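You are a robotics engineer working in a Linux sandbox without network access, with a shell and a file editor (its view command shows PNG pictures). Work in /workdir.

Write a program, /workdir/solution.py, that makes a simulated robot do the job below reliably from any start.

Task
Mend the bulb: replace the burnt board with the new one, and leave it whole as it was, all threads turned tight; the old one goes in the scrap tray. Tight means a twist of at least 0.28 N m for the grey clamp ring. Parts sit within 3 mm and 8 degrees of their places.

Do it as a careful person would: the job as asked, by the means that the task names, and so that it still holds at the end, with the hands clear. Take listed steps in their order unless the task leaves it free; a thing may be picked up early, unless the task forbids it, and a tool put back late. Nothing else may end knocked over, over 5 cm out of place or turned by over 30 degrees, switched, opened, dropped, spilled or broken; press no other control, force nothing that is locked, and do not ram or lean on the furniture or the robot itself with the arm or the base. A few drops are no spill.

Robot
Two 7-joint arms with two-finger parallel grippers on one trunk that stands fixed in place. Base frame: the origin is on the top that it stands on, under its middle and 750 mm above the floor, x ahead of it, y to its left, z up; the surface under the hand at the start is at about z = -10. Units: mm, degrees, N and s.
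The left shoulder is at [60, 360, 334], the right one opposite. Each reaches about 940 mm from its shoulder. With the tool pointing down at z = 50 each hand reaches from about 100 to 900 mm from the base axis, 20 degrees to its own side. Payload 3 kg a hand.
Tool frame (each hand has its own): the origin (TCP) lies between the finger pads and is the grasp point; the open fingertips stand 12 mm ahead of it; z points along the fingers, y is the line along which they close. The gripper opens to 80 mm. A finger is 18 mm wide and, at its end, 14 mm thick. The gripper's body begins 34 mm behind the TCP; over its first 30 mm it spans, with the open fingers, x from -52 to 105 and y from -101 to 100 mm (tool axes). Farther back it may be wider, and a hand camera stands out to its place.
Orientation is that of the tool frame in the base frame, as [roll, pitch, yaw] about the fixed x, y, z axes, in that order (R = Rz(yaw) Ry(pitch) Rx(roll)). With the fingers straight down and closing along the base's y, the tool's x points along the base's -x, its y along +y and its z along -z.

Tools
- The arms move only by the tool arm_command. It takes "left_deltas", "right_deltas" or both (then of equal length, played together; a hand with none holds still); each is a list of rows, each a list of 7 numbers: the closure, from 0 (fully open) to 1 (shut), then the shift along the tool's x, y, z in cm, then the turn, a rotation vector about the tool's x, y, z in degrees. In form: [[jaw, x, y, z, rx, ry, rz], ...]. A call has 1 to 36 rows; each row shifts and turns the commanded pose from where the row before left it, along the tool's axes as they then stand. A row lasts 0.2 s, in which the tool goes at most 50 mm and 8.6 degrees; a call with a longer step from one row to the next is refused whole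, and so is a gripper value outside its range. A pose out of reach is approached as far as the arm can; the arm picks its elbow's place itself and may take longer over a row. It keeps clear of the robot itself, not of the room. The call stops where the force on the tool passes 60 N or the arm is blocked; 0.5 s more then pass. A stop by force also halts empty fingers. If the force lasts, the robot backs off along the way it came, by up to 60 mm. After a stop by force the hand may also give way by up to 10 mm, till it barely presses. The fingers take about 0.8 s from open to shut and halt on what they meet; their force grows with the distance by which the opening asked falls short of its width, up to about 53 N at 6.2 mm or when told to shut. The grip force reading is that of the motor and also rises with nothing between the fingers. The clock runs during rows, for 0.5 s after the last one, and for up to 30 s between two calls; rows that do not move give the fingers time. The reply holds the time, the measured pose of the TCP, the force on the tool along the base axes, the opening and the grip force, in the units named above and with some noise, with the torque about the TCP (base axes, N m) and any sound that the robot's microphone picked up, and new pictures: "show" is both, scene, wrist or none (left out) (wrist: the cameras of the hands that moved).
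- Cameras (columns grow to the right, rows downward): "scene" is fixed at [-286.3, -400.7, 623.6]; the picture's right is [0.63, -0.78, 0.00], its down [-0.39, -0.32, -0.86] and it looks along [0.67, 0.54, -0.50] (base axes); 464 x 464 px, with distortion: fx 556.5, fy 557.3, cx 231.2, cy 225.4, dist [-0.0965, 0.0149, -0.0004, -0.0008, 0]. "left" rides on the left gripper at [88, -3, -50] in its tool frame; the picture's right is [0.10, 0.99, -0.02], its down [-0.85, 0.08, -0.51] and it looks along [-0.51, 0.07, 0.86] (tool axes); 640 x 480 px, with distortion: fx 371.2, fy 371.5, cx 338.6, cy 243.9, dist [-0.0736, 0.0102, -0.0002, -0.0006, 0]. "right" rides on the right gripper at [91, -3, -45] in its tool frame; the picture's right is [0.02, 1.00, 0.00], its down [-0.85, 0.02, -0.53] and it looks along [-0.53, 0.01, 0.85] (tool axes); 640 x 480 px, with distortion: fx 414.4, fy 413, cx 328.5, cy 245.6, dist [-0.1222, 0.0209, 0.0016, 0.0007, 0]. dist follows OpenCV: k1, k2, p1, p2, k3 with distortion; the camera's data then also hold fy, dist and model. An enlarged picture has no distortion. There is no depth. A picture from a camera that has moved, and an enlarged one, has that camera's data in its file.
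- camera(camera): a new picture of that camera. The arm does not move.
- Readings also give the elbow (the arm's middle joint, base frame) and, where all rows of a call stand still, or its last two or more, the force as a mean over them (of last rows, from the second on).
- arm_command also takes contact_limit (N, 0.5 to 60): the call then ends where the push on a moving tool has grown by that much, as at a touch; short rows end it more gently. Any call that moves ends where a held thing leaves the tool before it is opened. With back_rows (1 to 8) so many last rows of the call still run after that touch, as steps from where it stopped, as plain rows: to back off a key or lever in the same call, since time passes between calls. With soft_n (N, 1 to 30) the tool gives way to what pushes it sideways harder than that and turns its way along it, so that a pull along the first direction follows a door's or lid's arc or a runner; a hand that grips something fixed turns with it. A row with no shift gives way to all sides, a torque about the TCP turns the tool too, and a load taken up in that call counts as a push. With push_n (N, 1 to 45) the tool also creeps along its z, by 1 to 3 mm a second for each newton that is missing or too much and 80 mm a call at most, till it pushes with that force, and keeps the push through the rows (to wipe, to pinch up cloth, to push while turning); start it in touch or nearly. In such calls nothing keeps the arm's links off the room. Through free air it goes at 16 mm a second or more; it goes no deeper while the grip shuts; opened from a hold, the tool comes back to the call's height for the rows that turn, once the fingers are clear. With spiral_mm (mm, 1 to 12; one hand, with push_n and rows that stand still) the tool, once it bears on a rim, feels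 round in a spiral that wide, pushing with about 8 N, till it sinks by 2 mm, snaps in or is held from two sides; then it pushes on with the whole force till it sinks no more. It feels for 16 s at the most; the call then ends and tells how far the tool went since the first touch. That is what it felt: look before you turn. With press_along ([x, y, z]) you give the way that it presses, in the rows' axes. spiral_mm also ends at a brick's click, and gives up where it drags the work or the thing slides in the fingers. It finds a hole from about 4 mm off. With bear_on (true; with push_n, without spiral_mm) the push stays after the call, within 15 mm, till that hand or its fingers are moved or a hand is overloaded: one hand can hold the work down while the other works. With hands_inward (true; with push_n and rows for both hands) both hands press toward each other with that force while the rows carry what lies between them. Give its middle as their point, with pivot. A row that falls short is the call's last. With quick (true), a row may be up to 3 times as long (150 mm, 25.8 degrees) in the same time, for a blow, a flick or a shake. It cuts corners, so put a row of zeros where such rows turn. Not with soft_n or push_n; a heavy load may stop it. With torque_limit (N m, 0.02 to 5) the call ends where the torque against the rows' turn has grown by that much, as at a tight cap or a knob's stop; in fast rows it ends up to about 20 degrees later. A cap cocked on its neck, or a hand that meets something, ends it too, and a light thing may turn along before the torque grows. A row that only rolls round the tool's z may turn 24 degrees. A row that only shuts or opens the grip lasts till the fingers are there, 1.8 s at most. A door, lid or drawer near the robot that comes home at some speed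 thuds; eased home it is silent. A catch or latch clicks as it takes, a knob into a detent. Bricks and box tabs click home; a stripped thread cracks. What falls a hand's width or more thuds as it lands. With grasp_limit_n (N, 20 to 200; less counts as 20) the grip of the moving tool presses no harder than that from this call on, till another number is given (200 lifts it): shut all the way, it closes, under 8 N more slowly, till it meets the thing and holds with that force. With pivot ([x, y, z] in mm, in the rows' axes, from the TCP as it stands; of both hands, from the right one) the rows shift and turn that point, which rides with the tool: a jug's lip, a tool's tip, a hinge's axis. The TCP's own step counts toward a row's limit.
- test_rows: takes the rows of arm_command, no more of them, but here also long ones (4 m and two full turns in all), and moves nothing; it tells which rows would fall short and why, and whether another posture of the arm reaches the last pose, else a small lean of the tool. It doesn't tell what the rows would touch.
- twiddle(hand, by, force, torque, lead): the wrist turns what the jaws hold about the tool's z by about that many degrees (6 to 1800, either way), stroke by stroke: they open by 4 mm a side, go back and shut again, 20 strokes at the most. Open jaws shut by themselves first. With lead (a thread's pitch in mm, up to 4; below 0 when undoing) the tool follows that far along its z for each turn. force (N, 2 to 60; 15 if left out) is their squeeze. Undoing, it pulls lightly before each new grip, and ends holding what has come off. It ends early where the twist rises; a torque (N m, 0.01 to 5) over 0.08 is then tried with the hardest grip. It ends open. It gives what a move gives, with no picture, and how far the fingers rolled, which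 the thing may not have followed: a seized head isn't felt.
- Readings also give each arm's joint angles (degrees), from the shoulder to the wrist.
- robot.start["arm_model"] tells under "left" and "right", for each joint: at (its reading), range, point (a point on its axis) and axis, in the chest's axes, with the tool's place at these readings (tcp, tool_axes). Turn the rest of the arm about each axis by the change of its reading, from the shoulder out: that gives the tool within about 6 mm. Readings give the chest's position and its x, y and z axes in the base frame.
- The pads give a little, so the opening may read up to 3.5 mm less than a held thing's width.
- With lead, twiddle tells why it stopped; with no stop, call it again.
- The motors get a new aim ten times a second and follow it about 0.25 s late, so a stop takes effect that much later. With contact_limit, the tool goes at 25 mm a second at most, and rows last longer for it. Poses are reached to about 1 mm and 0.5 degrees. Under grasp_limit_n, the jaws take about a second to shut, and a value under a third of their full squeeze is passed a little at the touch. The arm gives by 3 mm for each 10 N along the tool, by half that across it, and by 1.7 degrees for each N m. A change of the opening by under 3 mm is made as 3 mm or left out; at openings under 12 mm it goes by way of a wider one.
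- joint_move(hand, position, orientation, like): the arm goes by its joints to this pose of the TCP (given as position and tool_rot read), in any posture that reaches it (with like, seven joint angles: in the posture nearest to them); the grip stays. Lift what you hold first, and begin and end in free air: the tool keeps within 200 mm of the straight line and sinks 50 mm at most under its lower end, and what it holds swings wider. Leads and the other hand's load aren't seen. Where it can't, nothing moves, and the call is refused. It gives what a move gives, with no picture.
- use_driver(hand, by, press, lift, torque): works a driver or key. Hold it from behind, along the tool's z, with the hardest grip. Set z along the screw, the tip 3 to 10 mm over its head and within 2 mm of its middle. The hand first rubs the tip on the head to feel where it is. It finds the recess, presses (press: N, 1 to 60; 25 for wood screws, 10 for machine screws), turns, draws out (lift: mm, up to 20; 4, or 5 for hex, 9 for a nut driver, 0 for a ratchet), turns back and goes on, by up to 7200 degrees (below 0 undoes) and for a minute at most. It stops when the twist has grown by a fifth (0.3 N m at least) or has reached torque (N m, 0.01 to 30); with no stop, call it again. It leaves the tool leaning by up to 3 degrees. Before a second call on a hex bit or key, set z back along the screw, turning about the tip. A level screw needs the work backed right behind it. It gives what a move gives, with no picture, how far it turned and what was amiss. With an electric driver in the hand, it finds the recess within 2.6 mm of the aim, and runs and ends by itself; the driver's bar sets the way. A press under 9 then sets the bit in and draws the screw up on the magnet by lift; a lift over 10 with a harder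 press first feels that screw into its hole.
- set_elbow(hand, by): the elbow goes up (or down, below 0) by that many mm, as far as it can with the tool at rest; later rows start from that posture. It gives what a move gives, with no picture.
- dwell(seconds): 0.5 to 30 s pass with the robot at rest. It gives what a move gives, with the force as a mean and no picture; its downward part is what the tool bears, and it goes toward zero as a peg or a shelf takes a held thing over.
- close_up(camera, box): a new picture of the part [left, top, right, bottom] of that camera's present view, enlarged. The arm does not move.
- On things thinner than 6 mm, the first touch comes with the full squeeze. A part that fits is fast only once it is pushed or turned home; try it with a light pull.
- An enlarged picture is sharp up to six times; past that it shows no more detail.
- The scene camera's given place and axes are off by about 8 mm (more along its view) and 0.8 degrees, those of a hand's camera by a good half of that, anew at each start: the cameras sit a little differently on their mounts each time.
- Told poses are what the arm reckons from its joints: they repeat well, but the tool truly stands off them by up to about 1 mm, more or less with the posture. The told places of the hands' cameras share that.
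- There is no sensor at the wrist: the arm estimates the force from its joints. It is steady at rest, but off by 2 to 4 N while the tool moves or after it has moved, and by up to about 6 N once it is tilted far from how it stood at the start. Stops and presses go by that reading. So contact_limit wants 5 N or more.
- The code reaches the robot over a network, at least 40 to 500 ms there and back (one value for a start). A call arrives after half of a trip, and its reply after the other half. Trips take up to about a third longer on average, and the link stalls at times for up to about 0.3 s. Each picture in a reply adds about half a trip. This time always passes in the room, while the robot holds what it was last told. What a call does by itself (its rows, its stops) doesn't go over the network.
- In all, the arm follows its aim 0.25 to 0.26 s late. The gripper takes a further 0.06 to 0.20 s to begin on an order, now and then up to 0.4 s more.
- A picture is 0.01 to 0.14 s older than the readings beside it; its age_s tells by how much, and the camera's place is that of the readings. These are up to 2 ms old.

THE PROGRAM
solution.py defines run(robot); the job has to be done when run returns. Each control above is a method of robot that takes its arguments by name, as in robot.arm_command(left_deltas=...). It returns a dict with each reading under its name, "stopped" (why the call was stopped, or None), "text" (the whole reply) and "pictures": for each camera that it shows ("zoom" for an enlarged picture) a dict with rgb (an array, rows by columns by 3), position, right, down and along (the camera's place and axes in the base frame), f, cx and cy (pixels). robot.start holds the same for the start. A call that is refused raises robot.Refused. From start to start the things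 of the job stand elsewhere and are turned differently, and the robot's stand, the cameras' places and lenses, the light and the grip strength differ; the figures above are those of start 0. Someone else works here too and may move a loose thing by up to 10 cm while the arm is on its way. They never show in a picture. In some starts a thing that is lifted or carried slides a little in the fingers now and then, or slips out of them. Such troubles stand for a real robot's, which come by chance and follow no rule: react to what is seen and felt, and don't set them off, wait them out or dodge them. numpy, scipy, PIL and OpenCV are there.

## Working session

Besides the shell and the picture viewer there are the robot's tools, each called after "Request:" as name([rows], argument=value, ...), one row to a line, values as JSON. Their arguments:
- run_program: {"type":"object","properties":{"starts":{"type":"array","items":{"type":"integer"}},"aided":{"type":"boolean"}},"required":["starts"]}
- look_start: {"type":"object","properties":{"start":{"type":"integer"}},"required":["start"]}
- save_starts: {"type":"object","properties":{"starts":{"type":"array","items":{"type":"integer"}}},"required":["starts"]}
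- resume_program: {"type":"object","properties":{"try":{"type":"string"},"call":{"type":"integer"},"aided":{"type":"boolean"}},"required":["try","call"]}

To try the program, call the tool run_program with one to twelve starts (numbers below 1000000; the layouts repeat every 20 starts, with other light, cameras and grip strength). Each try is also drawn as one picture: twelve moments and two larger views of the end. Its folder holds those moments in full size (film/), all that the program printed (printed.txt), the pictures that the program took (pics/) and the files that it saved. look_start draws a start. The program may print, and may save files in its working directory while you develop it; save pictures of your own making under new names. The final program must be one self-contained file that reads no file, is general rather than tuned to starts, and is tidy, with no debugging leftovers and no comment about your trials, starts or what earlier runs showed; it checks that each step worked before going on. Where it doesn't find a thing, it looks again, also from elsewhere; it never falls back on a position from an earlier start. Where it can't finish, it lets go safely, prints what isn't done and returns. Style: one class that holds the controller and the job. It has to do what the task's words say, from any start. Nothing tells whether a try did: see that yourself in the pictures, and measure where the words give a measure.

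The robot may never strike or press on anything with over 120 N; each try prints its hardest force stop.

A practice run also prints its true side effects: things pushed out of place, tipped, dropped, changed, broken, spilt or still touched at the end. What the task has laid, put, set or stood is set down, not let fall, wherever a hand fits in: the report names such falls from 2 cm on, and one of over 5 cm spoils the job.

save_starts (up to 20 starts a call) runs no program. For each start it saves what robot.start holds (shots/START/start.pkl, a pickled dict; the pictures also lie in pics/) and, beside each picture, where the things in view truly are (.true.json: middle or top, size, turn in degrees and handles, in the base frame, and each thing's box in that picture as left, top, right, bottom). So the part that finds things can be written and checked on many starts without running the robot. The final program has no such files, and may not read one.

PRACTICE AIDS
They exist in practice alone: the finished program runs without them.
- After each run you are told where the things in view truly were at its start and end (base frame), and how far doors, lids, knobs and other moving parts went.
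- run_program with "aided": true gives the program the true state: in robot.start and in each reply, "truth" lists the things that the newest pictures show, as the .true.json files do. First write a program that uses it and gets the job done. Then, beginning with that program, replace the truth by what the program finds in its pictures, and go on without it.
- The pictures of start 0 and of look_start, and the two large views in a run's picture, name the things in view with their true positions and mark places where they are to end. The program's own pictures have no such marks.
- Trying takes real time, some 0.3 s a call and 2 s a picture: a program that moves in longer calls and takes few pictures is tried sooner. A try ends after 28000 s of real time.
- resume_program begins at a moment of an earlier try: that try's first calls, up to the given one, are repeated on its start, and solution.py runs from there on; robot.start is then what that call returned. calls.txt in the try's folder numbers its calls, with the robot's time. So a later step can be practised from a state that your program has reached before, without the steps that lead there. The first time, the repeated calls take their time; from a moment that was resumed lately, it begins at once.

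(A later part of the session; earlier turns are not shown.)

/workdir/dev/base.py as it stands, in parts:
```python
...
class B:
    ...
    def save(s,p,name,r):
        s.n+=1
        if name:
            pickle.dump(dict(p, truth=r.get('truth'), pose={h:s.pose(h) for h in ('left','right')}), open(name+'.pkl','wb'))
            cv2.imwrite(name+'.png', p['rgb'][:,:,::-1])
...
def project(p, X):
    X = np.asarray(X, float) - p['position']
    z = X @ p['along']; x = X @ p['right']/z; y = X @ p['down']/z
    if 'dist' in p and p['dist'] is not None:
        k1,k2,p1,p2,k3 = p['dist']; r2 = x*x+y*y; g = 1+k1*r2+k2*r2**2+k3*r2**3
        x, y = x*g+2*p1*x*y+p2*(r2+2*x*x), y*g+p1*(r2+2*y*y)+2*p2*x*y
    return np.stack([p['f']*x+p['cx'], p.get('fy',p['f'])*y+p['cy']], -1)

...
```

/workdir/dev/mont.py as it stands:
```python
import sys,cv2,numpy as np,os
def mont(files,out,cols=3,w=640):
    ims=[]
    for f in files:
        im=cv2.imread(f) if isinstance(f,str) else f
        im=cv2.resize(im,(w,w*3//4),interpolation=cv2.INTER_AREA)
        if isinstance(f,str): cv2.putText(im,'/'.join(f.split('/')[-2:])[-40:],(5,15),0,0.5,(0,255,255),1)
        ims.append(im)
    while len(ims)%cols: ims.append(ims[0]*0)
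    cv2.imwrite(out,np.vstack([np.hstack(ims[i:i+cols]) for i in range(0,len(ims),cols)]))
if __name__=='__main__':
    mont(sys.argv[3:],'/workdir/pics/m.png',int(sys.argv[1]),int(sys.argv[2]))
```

View /workdir/pics/m.png

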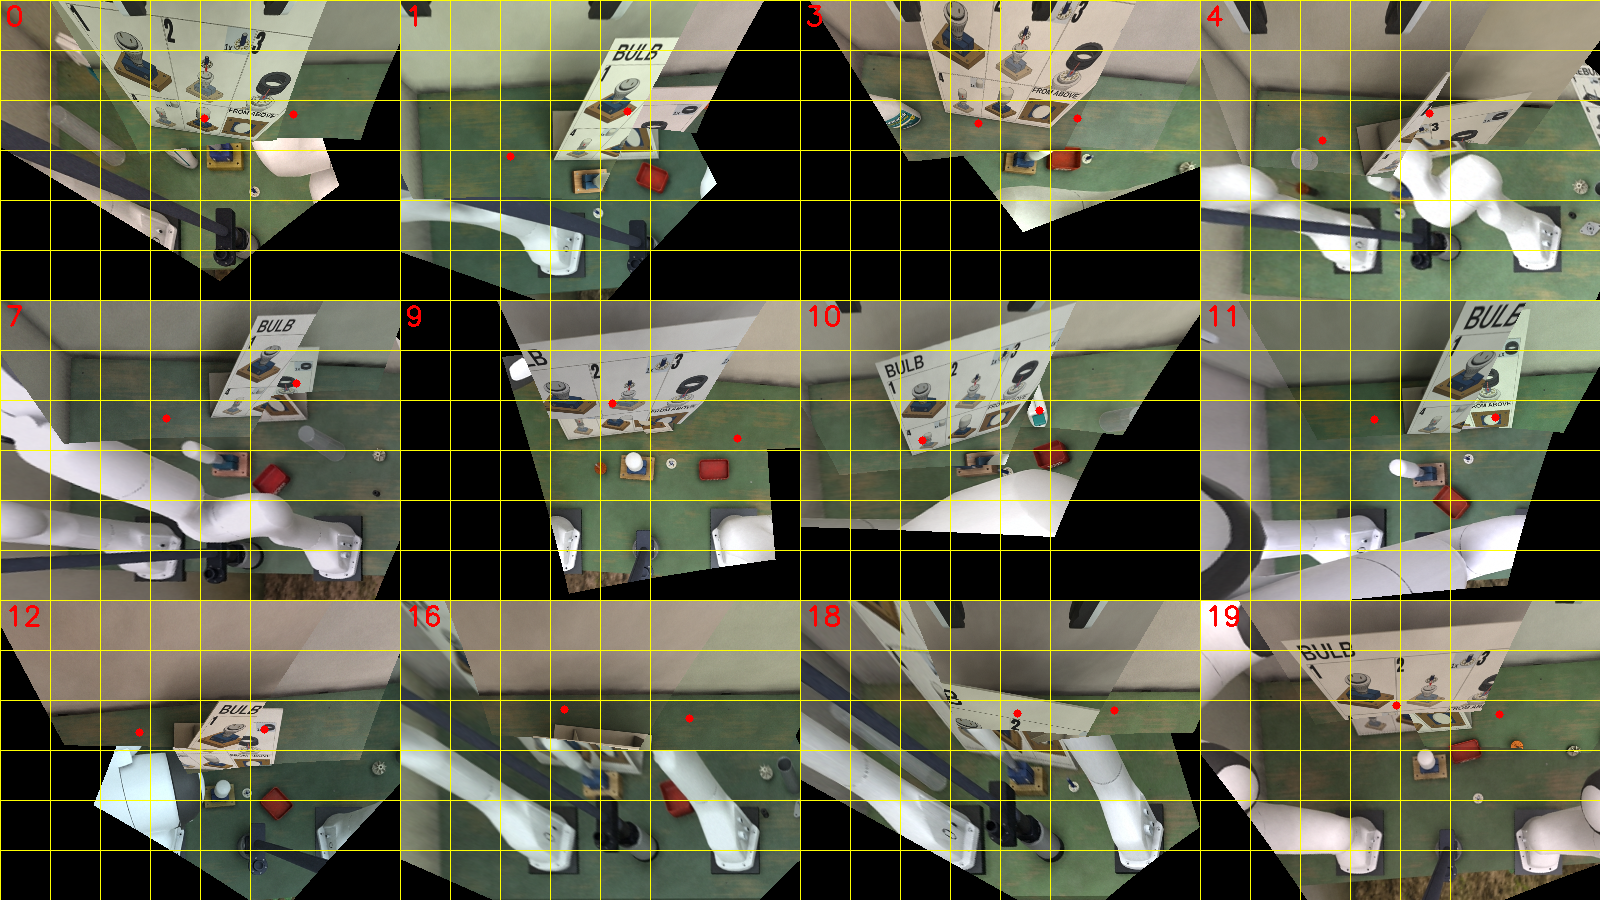

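Request:
run_program(starts=[5], aided=true)

```text
start 5: the program ran to its end; ended at 21 s after 18 calls; force stops 0; side effects: none; picture: runs/013_start5/film.png
truly, at the start (base frame, mm): new board middle [271.0, -130.0, 7.0], turned -104.0 degrees; white bulb dome middle [314.0, 74.0, 99.0], turned -86.0 degrees; scrap tray top [387.0, -35.0, 1.0], turned 45.0 degrees; leaflet middle [581.0, 108.0, 125.0], turned -86.0 degrees; spray bottle middle [419.0, 479.0, 131.0], turned 62.0 degrees
truly, at the end (base frame, mm): new board middle [271.0, -130.0, 7.0], turned -104.0 degrees; white bulb dome middle [314.0, 74.0, 99.0], turned -86.0 degrees; scrap tray top [387.0, -35.0, 1.0], turned 45.0 degrees; scrap tray middle [387.0, -35.0, 9.0], turned 45.0 degrees; leaflet middle [581.0, 108.0, 125.0], turned -86.0 degrees
e [ 619.4 -304.9  420. ] t 1.9 [619.0, -304.9, 420.4] [180.0, 0.0, -180.0] F [-0.5, -1.4, 0.6] M [0.19, 0.06, 0.11] w 80.1 0.1  []
move [ 380 -170  430] t 4.0 [380.3, -169.5, 429.6] [-179.9, 0.1, -180.0] F [0.6, -2.8, 0.1] M [0.3, 0.12, 0.01] w 80.1 0.0  []
move [380 170 430] t 5.1 [379.9, 169.9, 430.2] [179.8, 0.1, 179.7] F [-1.1, -0.6, -0.5] M [-0.07, -0.1, 0.0] w 80.1 0.1  []
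move [380 170 400] t 8.3 [380.0, 169.9, 399.8] [179.9, 57.2, 90.1] F [-2.6, -2.5, 2.8] M [0.24, 0.02, 0.17] w 80.1 0.1  []
move [ 380 -170  430] t 11.3 [379.7, -170.1, 429.4] [179.9, 0.1, -89.9] F [-1.5, -0.7, 0.0] M [0.02, -0.05, -0.11] w 80.1 0.0  []
move [ 380 -170  330] t 14.3 [380.1, -169.9, 330.1] [-179.8, 0.0, 179.8] F [0.2, -0.7, 0.2] M [0.12, 0.09, 0.09] w 80.1 0.1  []
move [380 170 430] t 17.6 [380.1, 170.1, 430.5] [179.9, 0.2, -179.9] F [-0.7, -0.9, -0.5] M [0.04, 0.01, -0.01] w 80.1 0.0  []
move [330 430 600] t 19.7 [331.0, 430.5, 599.5] [-180.0, -0.2, 179.9] F [-0.5, -1.3, -1.0] M [0.18, -0.18, -0.21] w 80.1 0.0  []
[5.9, -44.0, -10.3, 116.6, -7.5, 107.0, -3.8] [-99.0, 391.1, 618.0]
move [300   0 300] t 21.2 [299.8, 0.9, 300.8] [-179.7, 0.1, -150.1] F [-1.0, -1.1, 1.3] M [0.12, -0.11, 0.07] w 80.1 0.0  []
{'stopped': None, 'text': 'every row is in reach', 'every row is in reach': '', 'pictures': {}}
{'stopped': None, 'text': "right hand would fall short: row 5 (row 5: the arm would meet the robot's body; short by 13.0 mm and 1.0 degrees; no clear posture reaches the last pose from here; it does with the tool turned by [14.0, 6.0, 0.0] degrees about the base axes)", 'right hand would fall short': "row 5 (row 5: the arm would meet the robot's body; short by 13.0 mm and 1.0 degrees; no clear posture reaches the last pose from here; it does with the tool turned by [14.0, 6.0, 0.0] degrees about the base axes)", 'pictures': {}}
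right hand would fall short: row 4 (row 4: the arm would meet the robot's body; short by 42.0 mm and 4.0 degrees; no clear posture reaches the last pose from here; it does with the tool turned by [-21.0, 21.0, 0.0] degrees about the base axes)
right hand would fall short: row 4 (row 4: joint 4 at its end (1 is at the shoulder); short by 70.0 mm and 0.0 degrees; no clear posture reaches the last pose from here; it does with the tool turned by [-13.0, -7.0, 0.0] degrees about the base axes)
right hand would fall short: row 1 (row 1: the arm would meet the robot's body; short by 0.0 mm and 33.0 degrees; another posture of the arm reaches the last pose)
```

```bash
cd /workdir && python3 -c "
import pickle,json,numpy as np,cv2,sys
sys.path.insert(0,'dev')
from base import *
ims=[]
for n,ax in (('side0',0),('side1',1),('side2',0)):
    p=pickle.load(open(f'runs/013_start5/{n}.pkl','rb')); t,R=p['pose']['right']
    Z,U=np.meshgrid(np.arange(-320,30,.5),np.arange(-150,200,.5),indexing='ij')
    P=t+U[...,None]*R[:,ax]+Z[...,None]*R[:,2]; u=project(p,P).astype(np.float32)
    o=cv2.remap(p['rgb'][:,:,::-1].copy(),u[...,0],u[...,1],2)
    for v in range(-300,201,50):
        cv2.line(o,(0,(v+320)*2),(700,(v+320)*2),(0,255,255) if v else (0,0,255)); cv2.line(o,((v+150)*2,0),((v+150)*2,700),(0,255,255) if v else (0,0,255))
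    ims.append(o)
cv2.imwrite('pics/m.png',np.hstack(ims))
"
```

```text
(no output)
```

View /workdir/pics/m.png

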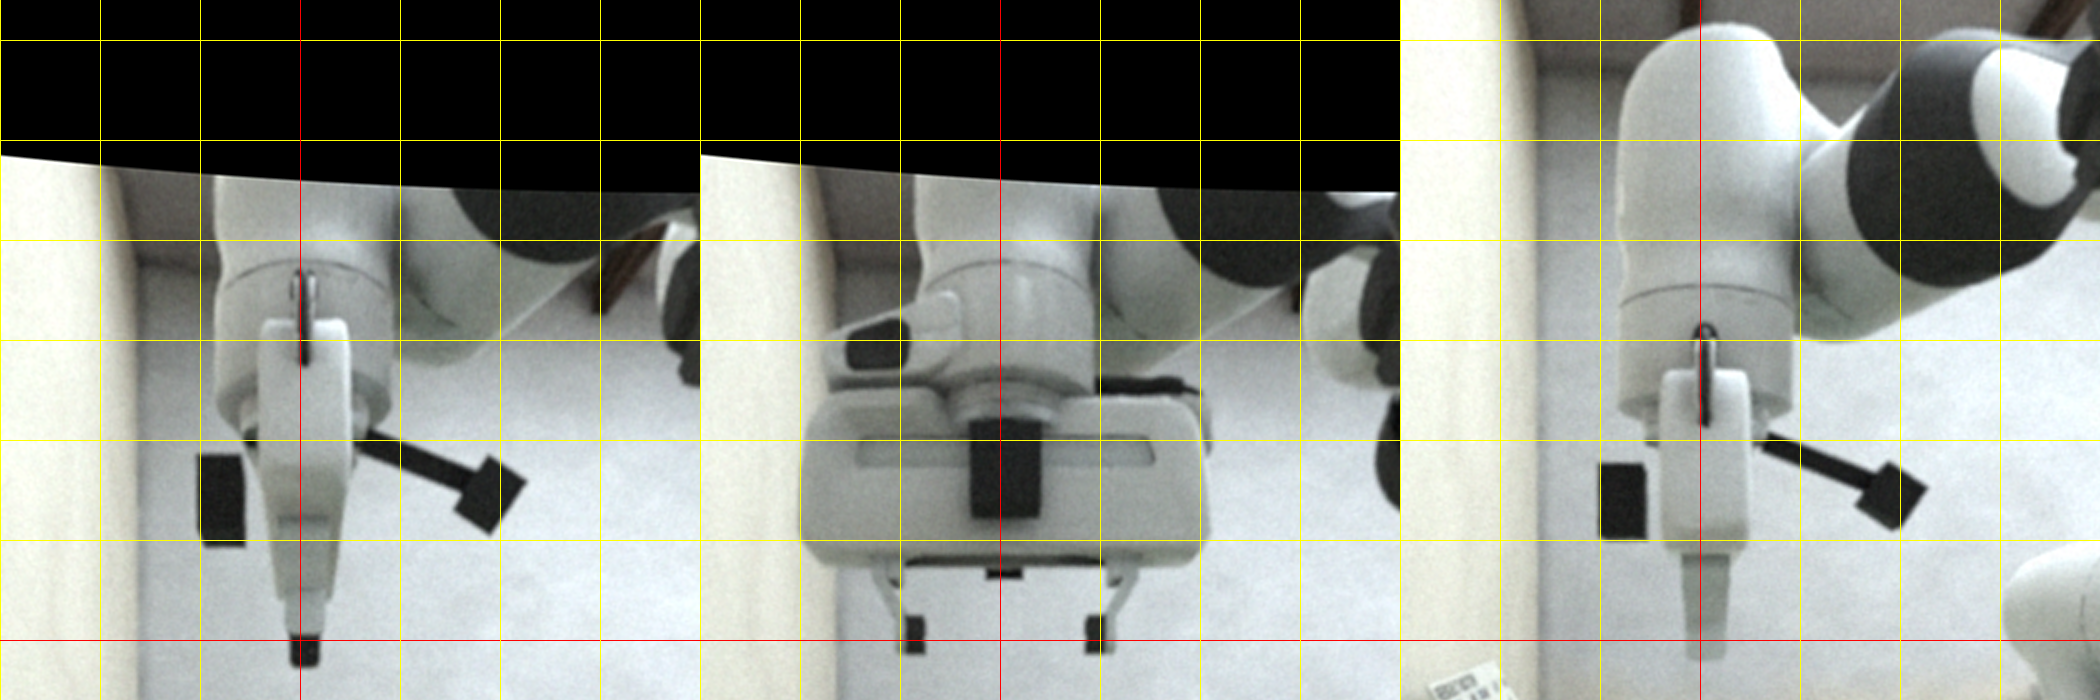

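```bash
cd /workdir && cat > dev/util.py <<'EOF'
import pickle,glob,numpy as np,cv2,sys,os
sys.path.insert(0,'/workdir/dev')
from mont import mont
np.set_printoptions(precision=2,suppress=True,linewidth=200)
def load(pat):
    o=[]
    for f in sorted(glob.glob('/workdir/runs/'+pat+'.pkl')):
        p=pickle.load(open(f,'rb')); p['name']='/'.join(f.split('/')[-2:])[:-4]; o.append(p)
    return o
def show(ps,cols=5,w=384):
    ims=[]
    for p in ps:
        im=cv2.resize(np.ascontiguousarray(p['rgb'][:,:,::-1]),(w,w*3//4),interpolation=cv2.INTER_AREA); cv2.putText(im,p.get('name',''),(3,12),0,0.42,(0,255,255),1); ims.append(im)
    mont(ims,'/workdir/pics/m.png',cols,w)
if __name__=='__main__':
    show(sum([load(a) for a in sys.argv[3:]],[]),int(sys.argv[1]),int(sys.argv[2]))
EOF
python3 - <<'EOF'
import sys; sys.path.insert(0,'/workdir/dev')
from util import *
ps=[p for p in load('012_start2/*') if not p['name'].endswith('_z')]
show(ps,7,280)
EOF
```

```text
(no output)
```

View /workdir/pics/m.png

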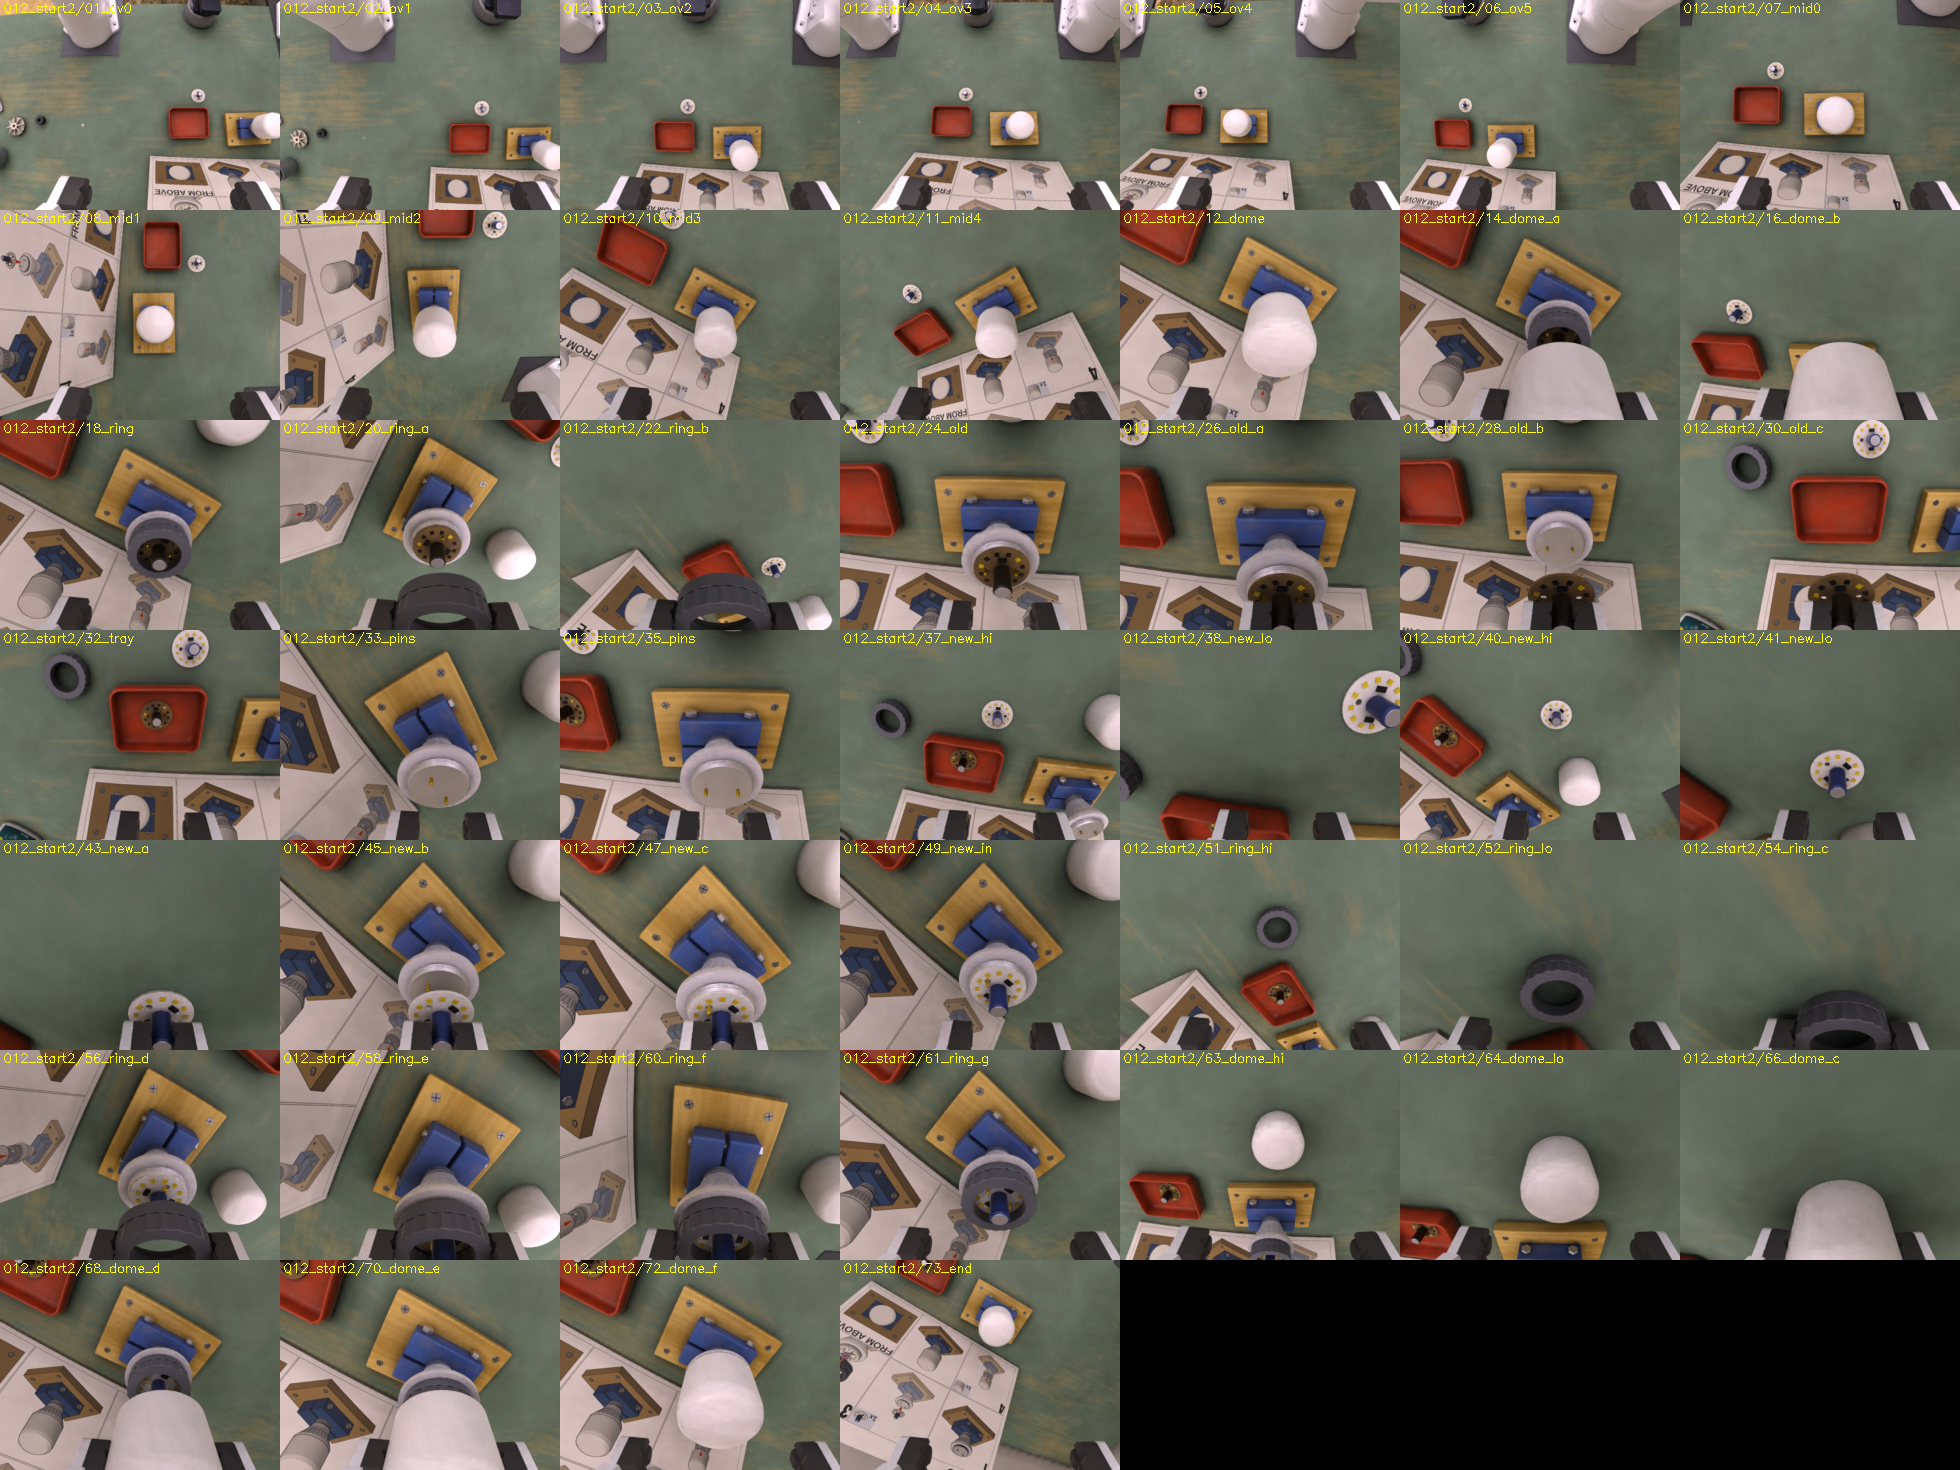

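```bash
cd /workdir && cat > dev/cal0.py <<'EOF'
from util import *
from scipy.optimize import least_squares
from scipy.spatial.transform import Rotation as Rot
import itertools,time
def K(p): return np.array([[p['f'],0,p['cx']],[0,p.get('fy',p['f']),p['cy']],[0,0,1.]])
def rays(p,uv):
    n=cv2.undistortPoints(np.asarray(uv,float).reshape(-1,1,2),K(p),np.asarray(p.get('dist',np.zeros(5)),float)).reshape(-1,2)
    r=np.c_[n,np.ones(len(n))]; return r/np.linalg.norm(r,axis=1,keepdims=True)
def axes(p): return np.stack([p['right'],p['down'],p['along']],1)
def feats(p):
    g=cv2.createCLAHE(2,(4,4)).apply(cv2.cvtColor(p['rgb'],cv2.COLOR_RGB2GRAY))
    k,d=cv2.SIFT_create(1200,contrastThreshold=0.02,enable_precise_upscale=True).detectAndCompute(g,None)
    p['rays']=rays(p,[x.pt for x in k]); p['desc']=np.sqrt(d/d.sum(1,keepdims=True))
def epi(a,b,ca,cb):
    t=cb-ca; t=t/np.linalg.norm(t,axis=-1,keepdims=True); na=np.cross(t,a); nb=np.cross(t,b)
    return (na*b).sum(-1)/np.sqrt((na*na).sum(-1)+(nb*nb).sum(-1))
def calib(ps,st=0.3,sr=0.04):
    for p in ps:
        if 'rays' not in p: feats(p)
    M=[]
    for i,j in itertools.combinations(range(len(ps)),2):
        a,b=ps[i],ps[j]
        if np.linalg.norm(a['position']-b['position'])<30: continue
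        m=[(x.queryIdx,x.trainIdx) for x,y in cv2.BFMatcher().knnMatch(a['desc'],b['desc'],k=2) if x.distance<0.78*y.distance]
        if len(m)<8: continue
        m=np.array(m); ra,rb=a['rays'][m[:,0]],b['rays'][m[:,1]]
        ok=(abs(epi(ra@axes(a).T,rb@axes(b).T,a['position'],b['position']))<0.05)&(np.linalg.norm(ra-rb,axis=1)>0.01)
        if ok.sum()>=8: M+= [(i,j,*x,*y) for x,y in list(zip(ra[ok],rb[ok]))[::max(1,ok.sum()//80)]]
    M=np.array(M); I,J=M[:,0].astype(int),M[:,1].astype(int)
    A=np.array([axes(p) for p in ps]); C=np.array([p['position'] for p in ps]); n=len(ps)
    def res(x,s):
        v=x[6:].reshape(n,6)
        R=A@Rot.from_rotvec(x[3:6]*0.5+v[:,3:]*sr,degrees=True).as_matrix(); c=C+np.einsum('nij,nj->ni',A,x[:3]*5+v[:,:3]*st)
        e=epi(np.einsum('nij,nj->ni',R[I],M[:,2:5]),np.einsum('nij,nj->ni',R[J],M[:,5:8]),c[I],c[J])
        res.e=e
        return np.r_[np.sign(e)*np.sqrt(np.log1p((e/s)**2)),x]
    x=np.zeros(6+6*n)
    for s in (0.01,0.003,0.0012): o=least_squares(res,x,args=(s,),max_nfev=12); x=o.x
    cov=np.linalg.inv(o.jac.T@o.jac); sc=np.array([5,5,5,.5,.5,.5])
    return x[:6]*sc,np.sqrt(np.diag(cov))[:6]*sc,len(M),np.median(abs(res.e))*380,x[6:].reshape(n,6).std(0)
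if __name__=='__main__':
  for s in (1,2,4,9):
    ps=[p for p in load(f'012_start{s}/*') if not p['name'].endswith('_z')]
    for nm,sel in (('first12',ps[:12]),('mid',ps[6:12]),('rest',ps[12:32])):
        t=time.time(); print(s,nm,*calib(sel),round(time.time()-t,1))
EOF
cd dev && python3 cal0.py
```

```text
1 first12 [  4.33  -1.07 -10.99   0.13   0.37   0.34] [0.3  0.4  0.51 0.05 0.03 0.05] 3336 0.35499038626616913 [0.69 0.58 0.79 1.04 1.33 0.54] 3.1
1 mid [  3.5   -1.05 -10.79   0.15   0.52   0.03] [0.45 0.56 0.94 0.07 0.07 0.1 ] 1147 0.28766052393426456 [0.25 0.37 0.38 0.49 0.27 0.48] 0.6
1 rest [ 3.83 -6.1  -3.63  0.07  0.36  0.23] [0.46 2.81 4.05 0.05 0.05 0.05] 2853 0.43872829010097486 [0.32 0.63 0.56 0.45 0.37 0.64] 3.6
2 first12 [ 0.39  5.98  6.86 -0.05  0.43 -0.62] [0.22 0.25 0.43 0.03 0.03 0.04] 4758 0.26670083694211577 [0.44 0.37 0.61 0.41 0.5  0.47] 2.6
2 mid [ 0.49  5.69  6.27 -0.07  0.44 -0.54] [0.33 0.36 0.9  0.05 0.05 0.11] 1424 0.2476093312651014 [0.28 0.19 0.33 0.4  0.17 0.46] 0.6
2 rest [ 0.42  7.5   3.94  0.    0.41 -0.68] [0.26 2.44 4.28 0.04 0.03 0.05] 5682 0.30055395285394354 [0.98 0.75 0.87 0.41 0.77 0.4 ] 8.3
4 first12 [ 0.69 -0.88  8.16 -0.14  0.11 -0.26] [0.23 0.27 0.47 0.03 0.03 0.04] 4249 0.28216206580354275 [0.66 0.46 0.48 0.6  0.6  0.4 ] 3.5
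4 mid [ 0.56 -1.1   8.69 -0.2   0.09 -0.25] [0.31 0.38 0.86 0.04 0.06 0.09] 1243 0.24108315270290595 [0.52 0.27 0.52 0.26 0.37 0.31] 0.5
4 rest [ 0.01  0.49  5.79 -0.21  0.15 -0.21] [0.15 2.54 3.58 0.03 0.06 0.07] 2525 0.4184829001102928 [0.35 0.52 0.66 0.41 0.37 0.22] 3.1
9 first12 [ 1.71  0.71  2.4  -0.5  -0.43 -0.21] [0.25 0.3  0.47 0.03 0.03 0.04] 3373 0.2941433477423697 [0.39 0.37 0.56 0.52 0.44 0.58] 2.4
9 mid [ 1.3   0.14  3.52 -0.57 -0.34 -0.32] [0.39 0.47 0.97 0.05 0.07 0.12] 777 0.22258900715776325 [0.25 0.32 0.24 0.32 0.36 0.35] 0.4
9 rest [ 0.76  1.23  0.94 -0.59 -0.24 -0.17] [0.29 3.02 3.94 0.05 0.05 0.05] 1541 0.5685706494371645 [0.53 0.72 0.65 0.47 0.32 0.29] 3.2
```

```bash
cd /workdir/dev && cat > meas.py <<'EOF'
from cal0 import *
from base import project
def loadcal(run):
    ps=load(f'{run}/*'); f=f'/workdir/runs/{run}/cal.npy'
    if os.path.exists(f): x=np.load(f)
    else: x=calib([p for p in ps if not p['name'].endswith('_z')][:12])[0]; np.save(f,x)
    for p in ps:
        A=axes(p); p['position']=p['position']+A@x[:3]; p['right'],p['down'],p['along']=(A@Rot.from_rotvec(x[3:],degrees=True).as_matrix()).T
    return ps
def yellow(p,lo=0.35):
    f=cv2.GaussianBlur(p['rgb'].astype(np.float32),(0,0),1)+8
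    y=np.log(np.minimum(f[...,0],f[...,1])/f[...,2]); return y
def tri(obs):
    A=np.zeros((3,3)); b=np.zeros(3)
    for c,d in obs: M=np.eye(3)-np.outer(d,d); A+=M; b+=M@c
    X=np.linalg.solve(A,b); return X,[round(np.linalg.norm(np.cross(X-c,d)),2) for c,d in obs]
if __name__=='__main__':
  for s in (1,2,4,9):
    ps=loadcal(f'012_start{s}'); T=ps[0]['truth']['white bulb dome']; c=np.array(T['centre']); zf=T['foot_top_z'][0]; a=np.radians(T['yaw'])
    print('==',s,T,ps[0]['truth']['leaflet']['foot_top_z'][0])
    P=[]
    for sg in (1,-1):
        obs=[]
        for p in ps:
            if p['name'].endswith('pins_z'):
                n,l,st,ce=cv2.connectedComponentsWithStats((yellow(p)>0.5).astype(np.uint8))
                u=project(p,[c[0]+sg*10.5*np.cos(a),c[1]+sg*10.5*np.sin(a),zf+10]); d=np.linalg.norm(ce-u,axis=1)+1e3*(st[:,4]<50); i=d.argmin()
                obs.append((p['position'],axes(p)@rays(p,ce[i])[0]))
        X,e=tri(obs); P.append(X); print(X,e)
    d=P[0]-P[1]; print('mid',(P[0]+P[1])/2,'sep',np.linalg.norm(d),'yaw',np.degrees(np.arctan2(d[1],d[0])))
    for p in ps:
        if p['name'].endswith(('new_lo_z','new_a_z','new_b_z','new_c_z','new_in_z')):
            t=p['truth']['new board']; c=np.array([*t['centre'][:2],t['foot_top_z'][0]+2.])
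            n,l,st,ce=cv2.connectedComponentsWithStats((yellow(p)>0.6).astype(np.uint8)); ce=ce[(st[:,4]>80)&(st[:,4]<1500)]
            k=T['size'][0]/58
            def pts(x):
                an=np.radians(x[3]+15+30*np.arange(12)); return project(p,x[:3]+15*k*np.c_[np.cos(an),np.sin(an),0*an])
            x=np.r_[c,t['yaw']]
            if len(ce)<5: continue
            for th in (25,8,2.5):
                D=np.linalg.norm(pts(x)[:,None]-ce,axis=2); j=D.argmin(1); ok=D.min(1)<th
                if ok.sum()<3: break
                o=least_squares(lambda x:(pts(x)[ok]-ce[j[ok]]).ravel(),x,loss='soft_l1'); x=o.x
            print(p['name'],ok.sum(),x,'true',c,t['yaw'],'rms',o.fun.std().round(2),'tool',p['pose'][1].T@(x[:3]-p['pose'][0]))
EOF
python3 meas.py
```

```text
== 1 {'name': 'white bulb dome', 'centre': [281.0, 245.0, 101.0], 'size': [57.0, 57.0, 47.0], 'yaw': -86.0, 'tilt': 0, 'foot_top_z': [77.0, 124.0]} -4.0
[281.11 234.17  86.78] [np.float64(0.09), np.float64(0.09)]
[279.64 254.66  86.86] [np.float64(0.11), np.float64(0.11)]
mid [280.37 244.41  86.82] sep 20.542429116533494 yaw -85.88139116767806
012_start1/39_new_lo_z 12 [156.82 207.62  -3.59 146.37] true [156. 207.  -2.] 146.0 rms 0.11 tool [ 21.07  13.54 155.  ]
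== 2 {'name': 'white bulb dome', 'centre': [373.0, 116.0, 104.0], 'size': [57.0, 57.0, 47.0], 'yaw': -88.0, 'tilt': 0, 'foot_top_z': [80.0, 127.0]} -1.0
[373.6  105.17  88.41] [np.float64(0.03), np.float64(0.03)]
[372.7  125.86  88.49] [np.float64(0.04), np.float64(0.04)]
mid [373.15 115.51  88.45] sep 20.708773727804463 yaw -87.51616909459436
012_start2/42_new_lo_z 10 [215.43  22.8    0.18  94.46] true [215.  23.   1.] 95.0 rms 0.43 tool [-2.33 -1.91 49.6 ]
012_start2/44_new_a_z 7 [213.81  24.25   0.54  94.47] true [213.  24.   1.] 95.0 rms 0.27 tool [-2.34 -0.13 21.05]
012_start2/46_new_b_z 7 [372.77 116.91 103.58  91.64] true [372. 117. 104.] 92.0 rms 0.37 tool [-1.95  0.38 21.22]
012_start2/48_new_c_z 7 [372.78 115.43  87.54  91.69] true [372. 115.  88.] 92.0 rms 0.31 tool [-2.26  0.38 20.95]
012_start2/50_new_in_z 10 [372.9  115.3   87.    91.73] true [372. 115.  88.] 92.0 rms 0.32 tool [-1.74 -1.06 42.79]
== 4 {'name': 'white bulb dome', 'centre': [214.0, 138.0, 106.0], 'size': [58.0, 58.0, 48.0], 'yaw': -93.0, 'tilt': 0, 'foot_top_z': [82.0, 130.0]} -1.0
[213.06 128.1   91.68] [np.float64(0.13), np.float64(0.13)]
[214.25 149.15  91.79] [np.float64(0.1), np.float64(0.1)]
mid [213.65 138.63  91.73] sep 21.081756947949746 yaw -93.23703536045373
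012_start4/39_new_lo_z 10 [134.46 184.92   1.97 162.47] true [135. 184.   1.] 162.0 rms 0.2 tool [-0.41  0.97 57.93]
== 9 {'name': 'white bulb dome', 'centre': [323.0, 32.0, 101.0], 'size': [60.0, 60.0, 49.0], 'yaw': -95.0, 'tilt': 0, 'foot_top_z': [77.0, 126.0]} -8.0
[321.95  22.01  86.41] [np.float64(0.2), np.float64(0.2)]
[323.68  43.4   86.51] [np.float64(0.18), np.float64(0.18)]
mid [322.81  32.7   86.46] sep 21.466754855469148 yaw -94.62221109882128
012_start9/39_new_lo_z 10 [ 340.22 -103.53   -7.16  141.09] true [ 342. -104.   -6.] 141.0 rms 0.21 tool [-2.17 -1.09 48.65]
012_start9/41_new_a_z 7 [ 339.25 -104.48   -6.72  141.36] true [ 341. -105.   -6.] 141.0 rms 0.47 tool [-1.36  0.38 20.31]
012_start9/43_new_b_z 7 [321.59  32.13 100.73  85.38] true [322.  30. 102.] 85.0 rms 0.49 tool [-1.47  0.9  20.37]
012_start9/45_new_c_z 7 [322.02  32.73  90.14  85.4 ] true [322.  30.  91.] 85.0 rms 0.57 tool [-1.37  0.96 19.96]
012_start9/47_new_in_z 10 [322.24  32.69  90.03  85.36] true [322.  31.  91.] 85.0 rms 0.15 tool [-1.4   0.38 36.77]
```

```bash
cd /workdir/dev && cat > seg0.py <<'EOF'
from util import *
ps=[]
for s in (2,4,7,9,13,14): 
    d=pickle.load(open(f'../shots/{s}/start.pkl','rb')); p=d['pictures']['left']; p['name']=str(s); ps.append(p)
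ps+=load('012_start1/04*')+load('012_start4/04*')+load('012_start9/02*')+load('012_start2/37*')+load('012_start9/*ring_hi')+load('004_start0/ov0')
ims=[]
for p in ps:
    L=np.log(cv2.GaussianBlur(p['rgb'].astype(np.float32),(0,0),1.2)+4)
    a=L[...,1]-L[...,0]; b=L[...,1]-L[...,2]
    H=np.histogram2d(b.ravel(),a.ravel(),bins=(120,160),range=((-.6,1.2),(-1.4,1)))[0]
    h=cv2.applyColorMap((np.log1p(H)/np.log1p(H.max())*255).astype(np.uint8),cv2.COLORMAP_INFERNO); h=cv2.resize(h,(640,480),interpolation=0)
    for v in (-1,-.5,0,.5,1): cv2.line(h,(int((v+1.4)/2.4*640),0),(int((v+1.4)/2.4*640),480),(90,90,90)); cv2.line(h,(0,int((v+.6)/1.8*480)),(640,int((v+.6)/1.8*480)),(90,90,90))
    g=cv2.applyColorMap(np.clip((a+b+0.3)/1.2*255,0,255).astype(np.uint8),cv2.COLORMAP_TURBO)
    ims+=[p['rgb'][:,:,::-1],g,h]
mont(ims,'../pics/m.png',6,320)
EOF
python3 seg0.py
```

```text
(no output)
```

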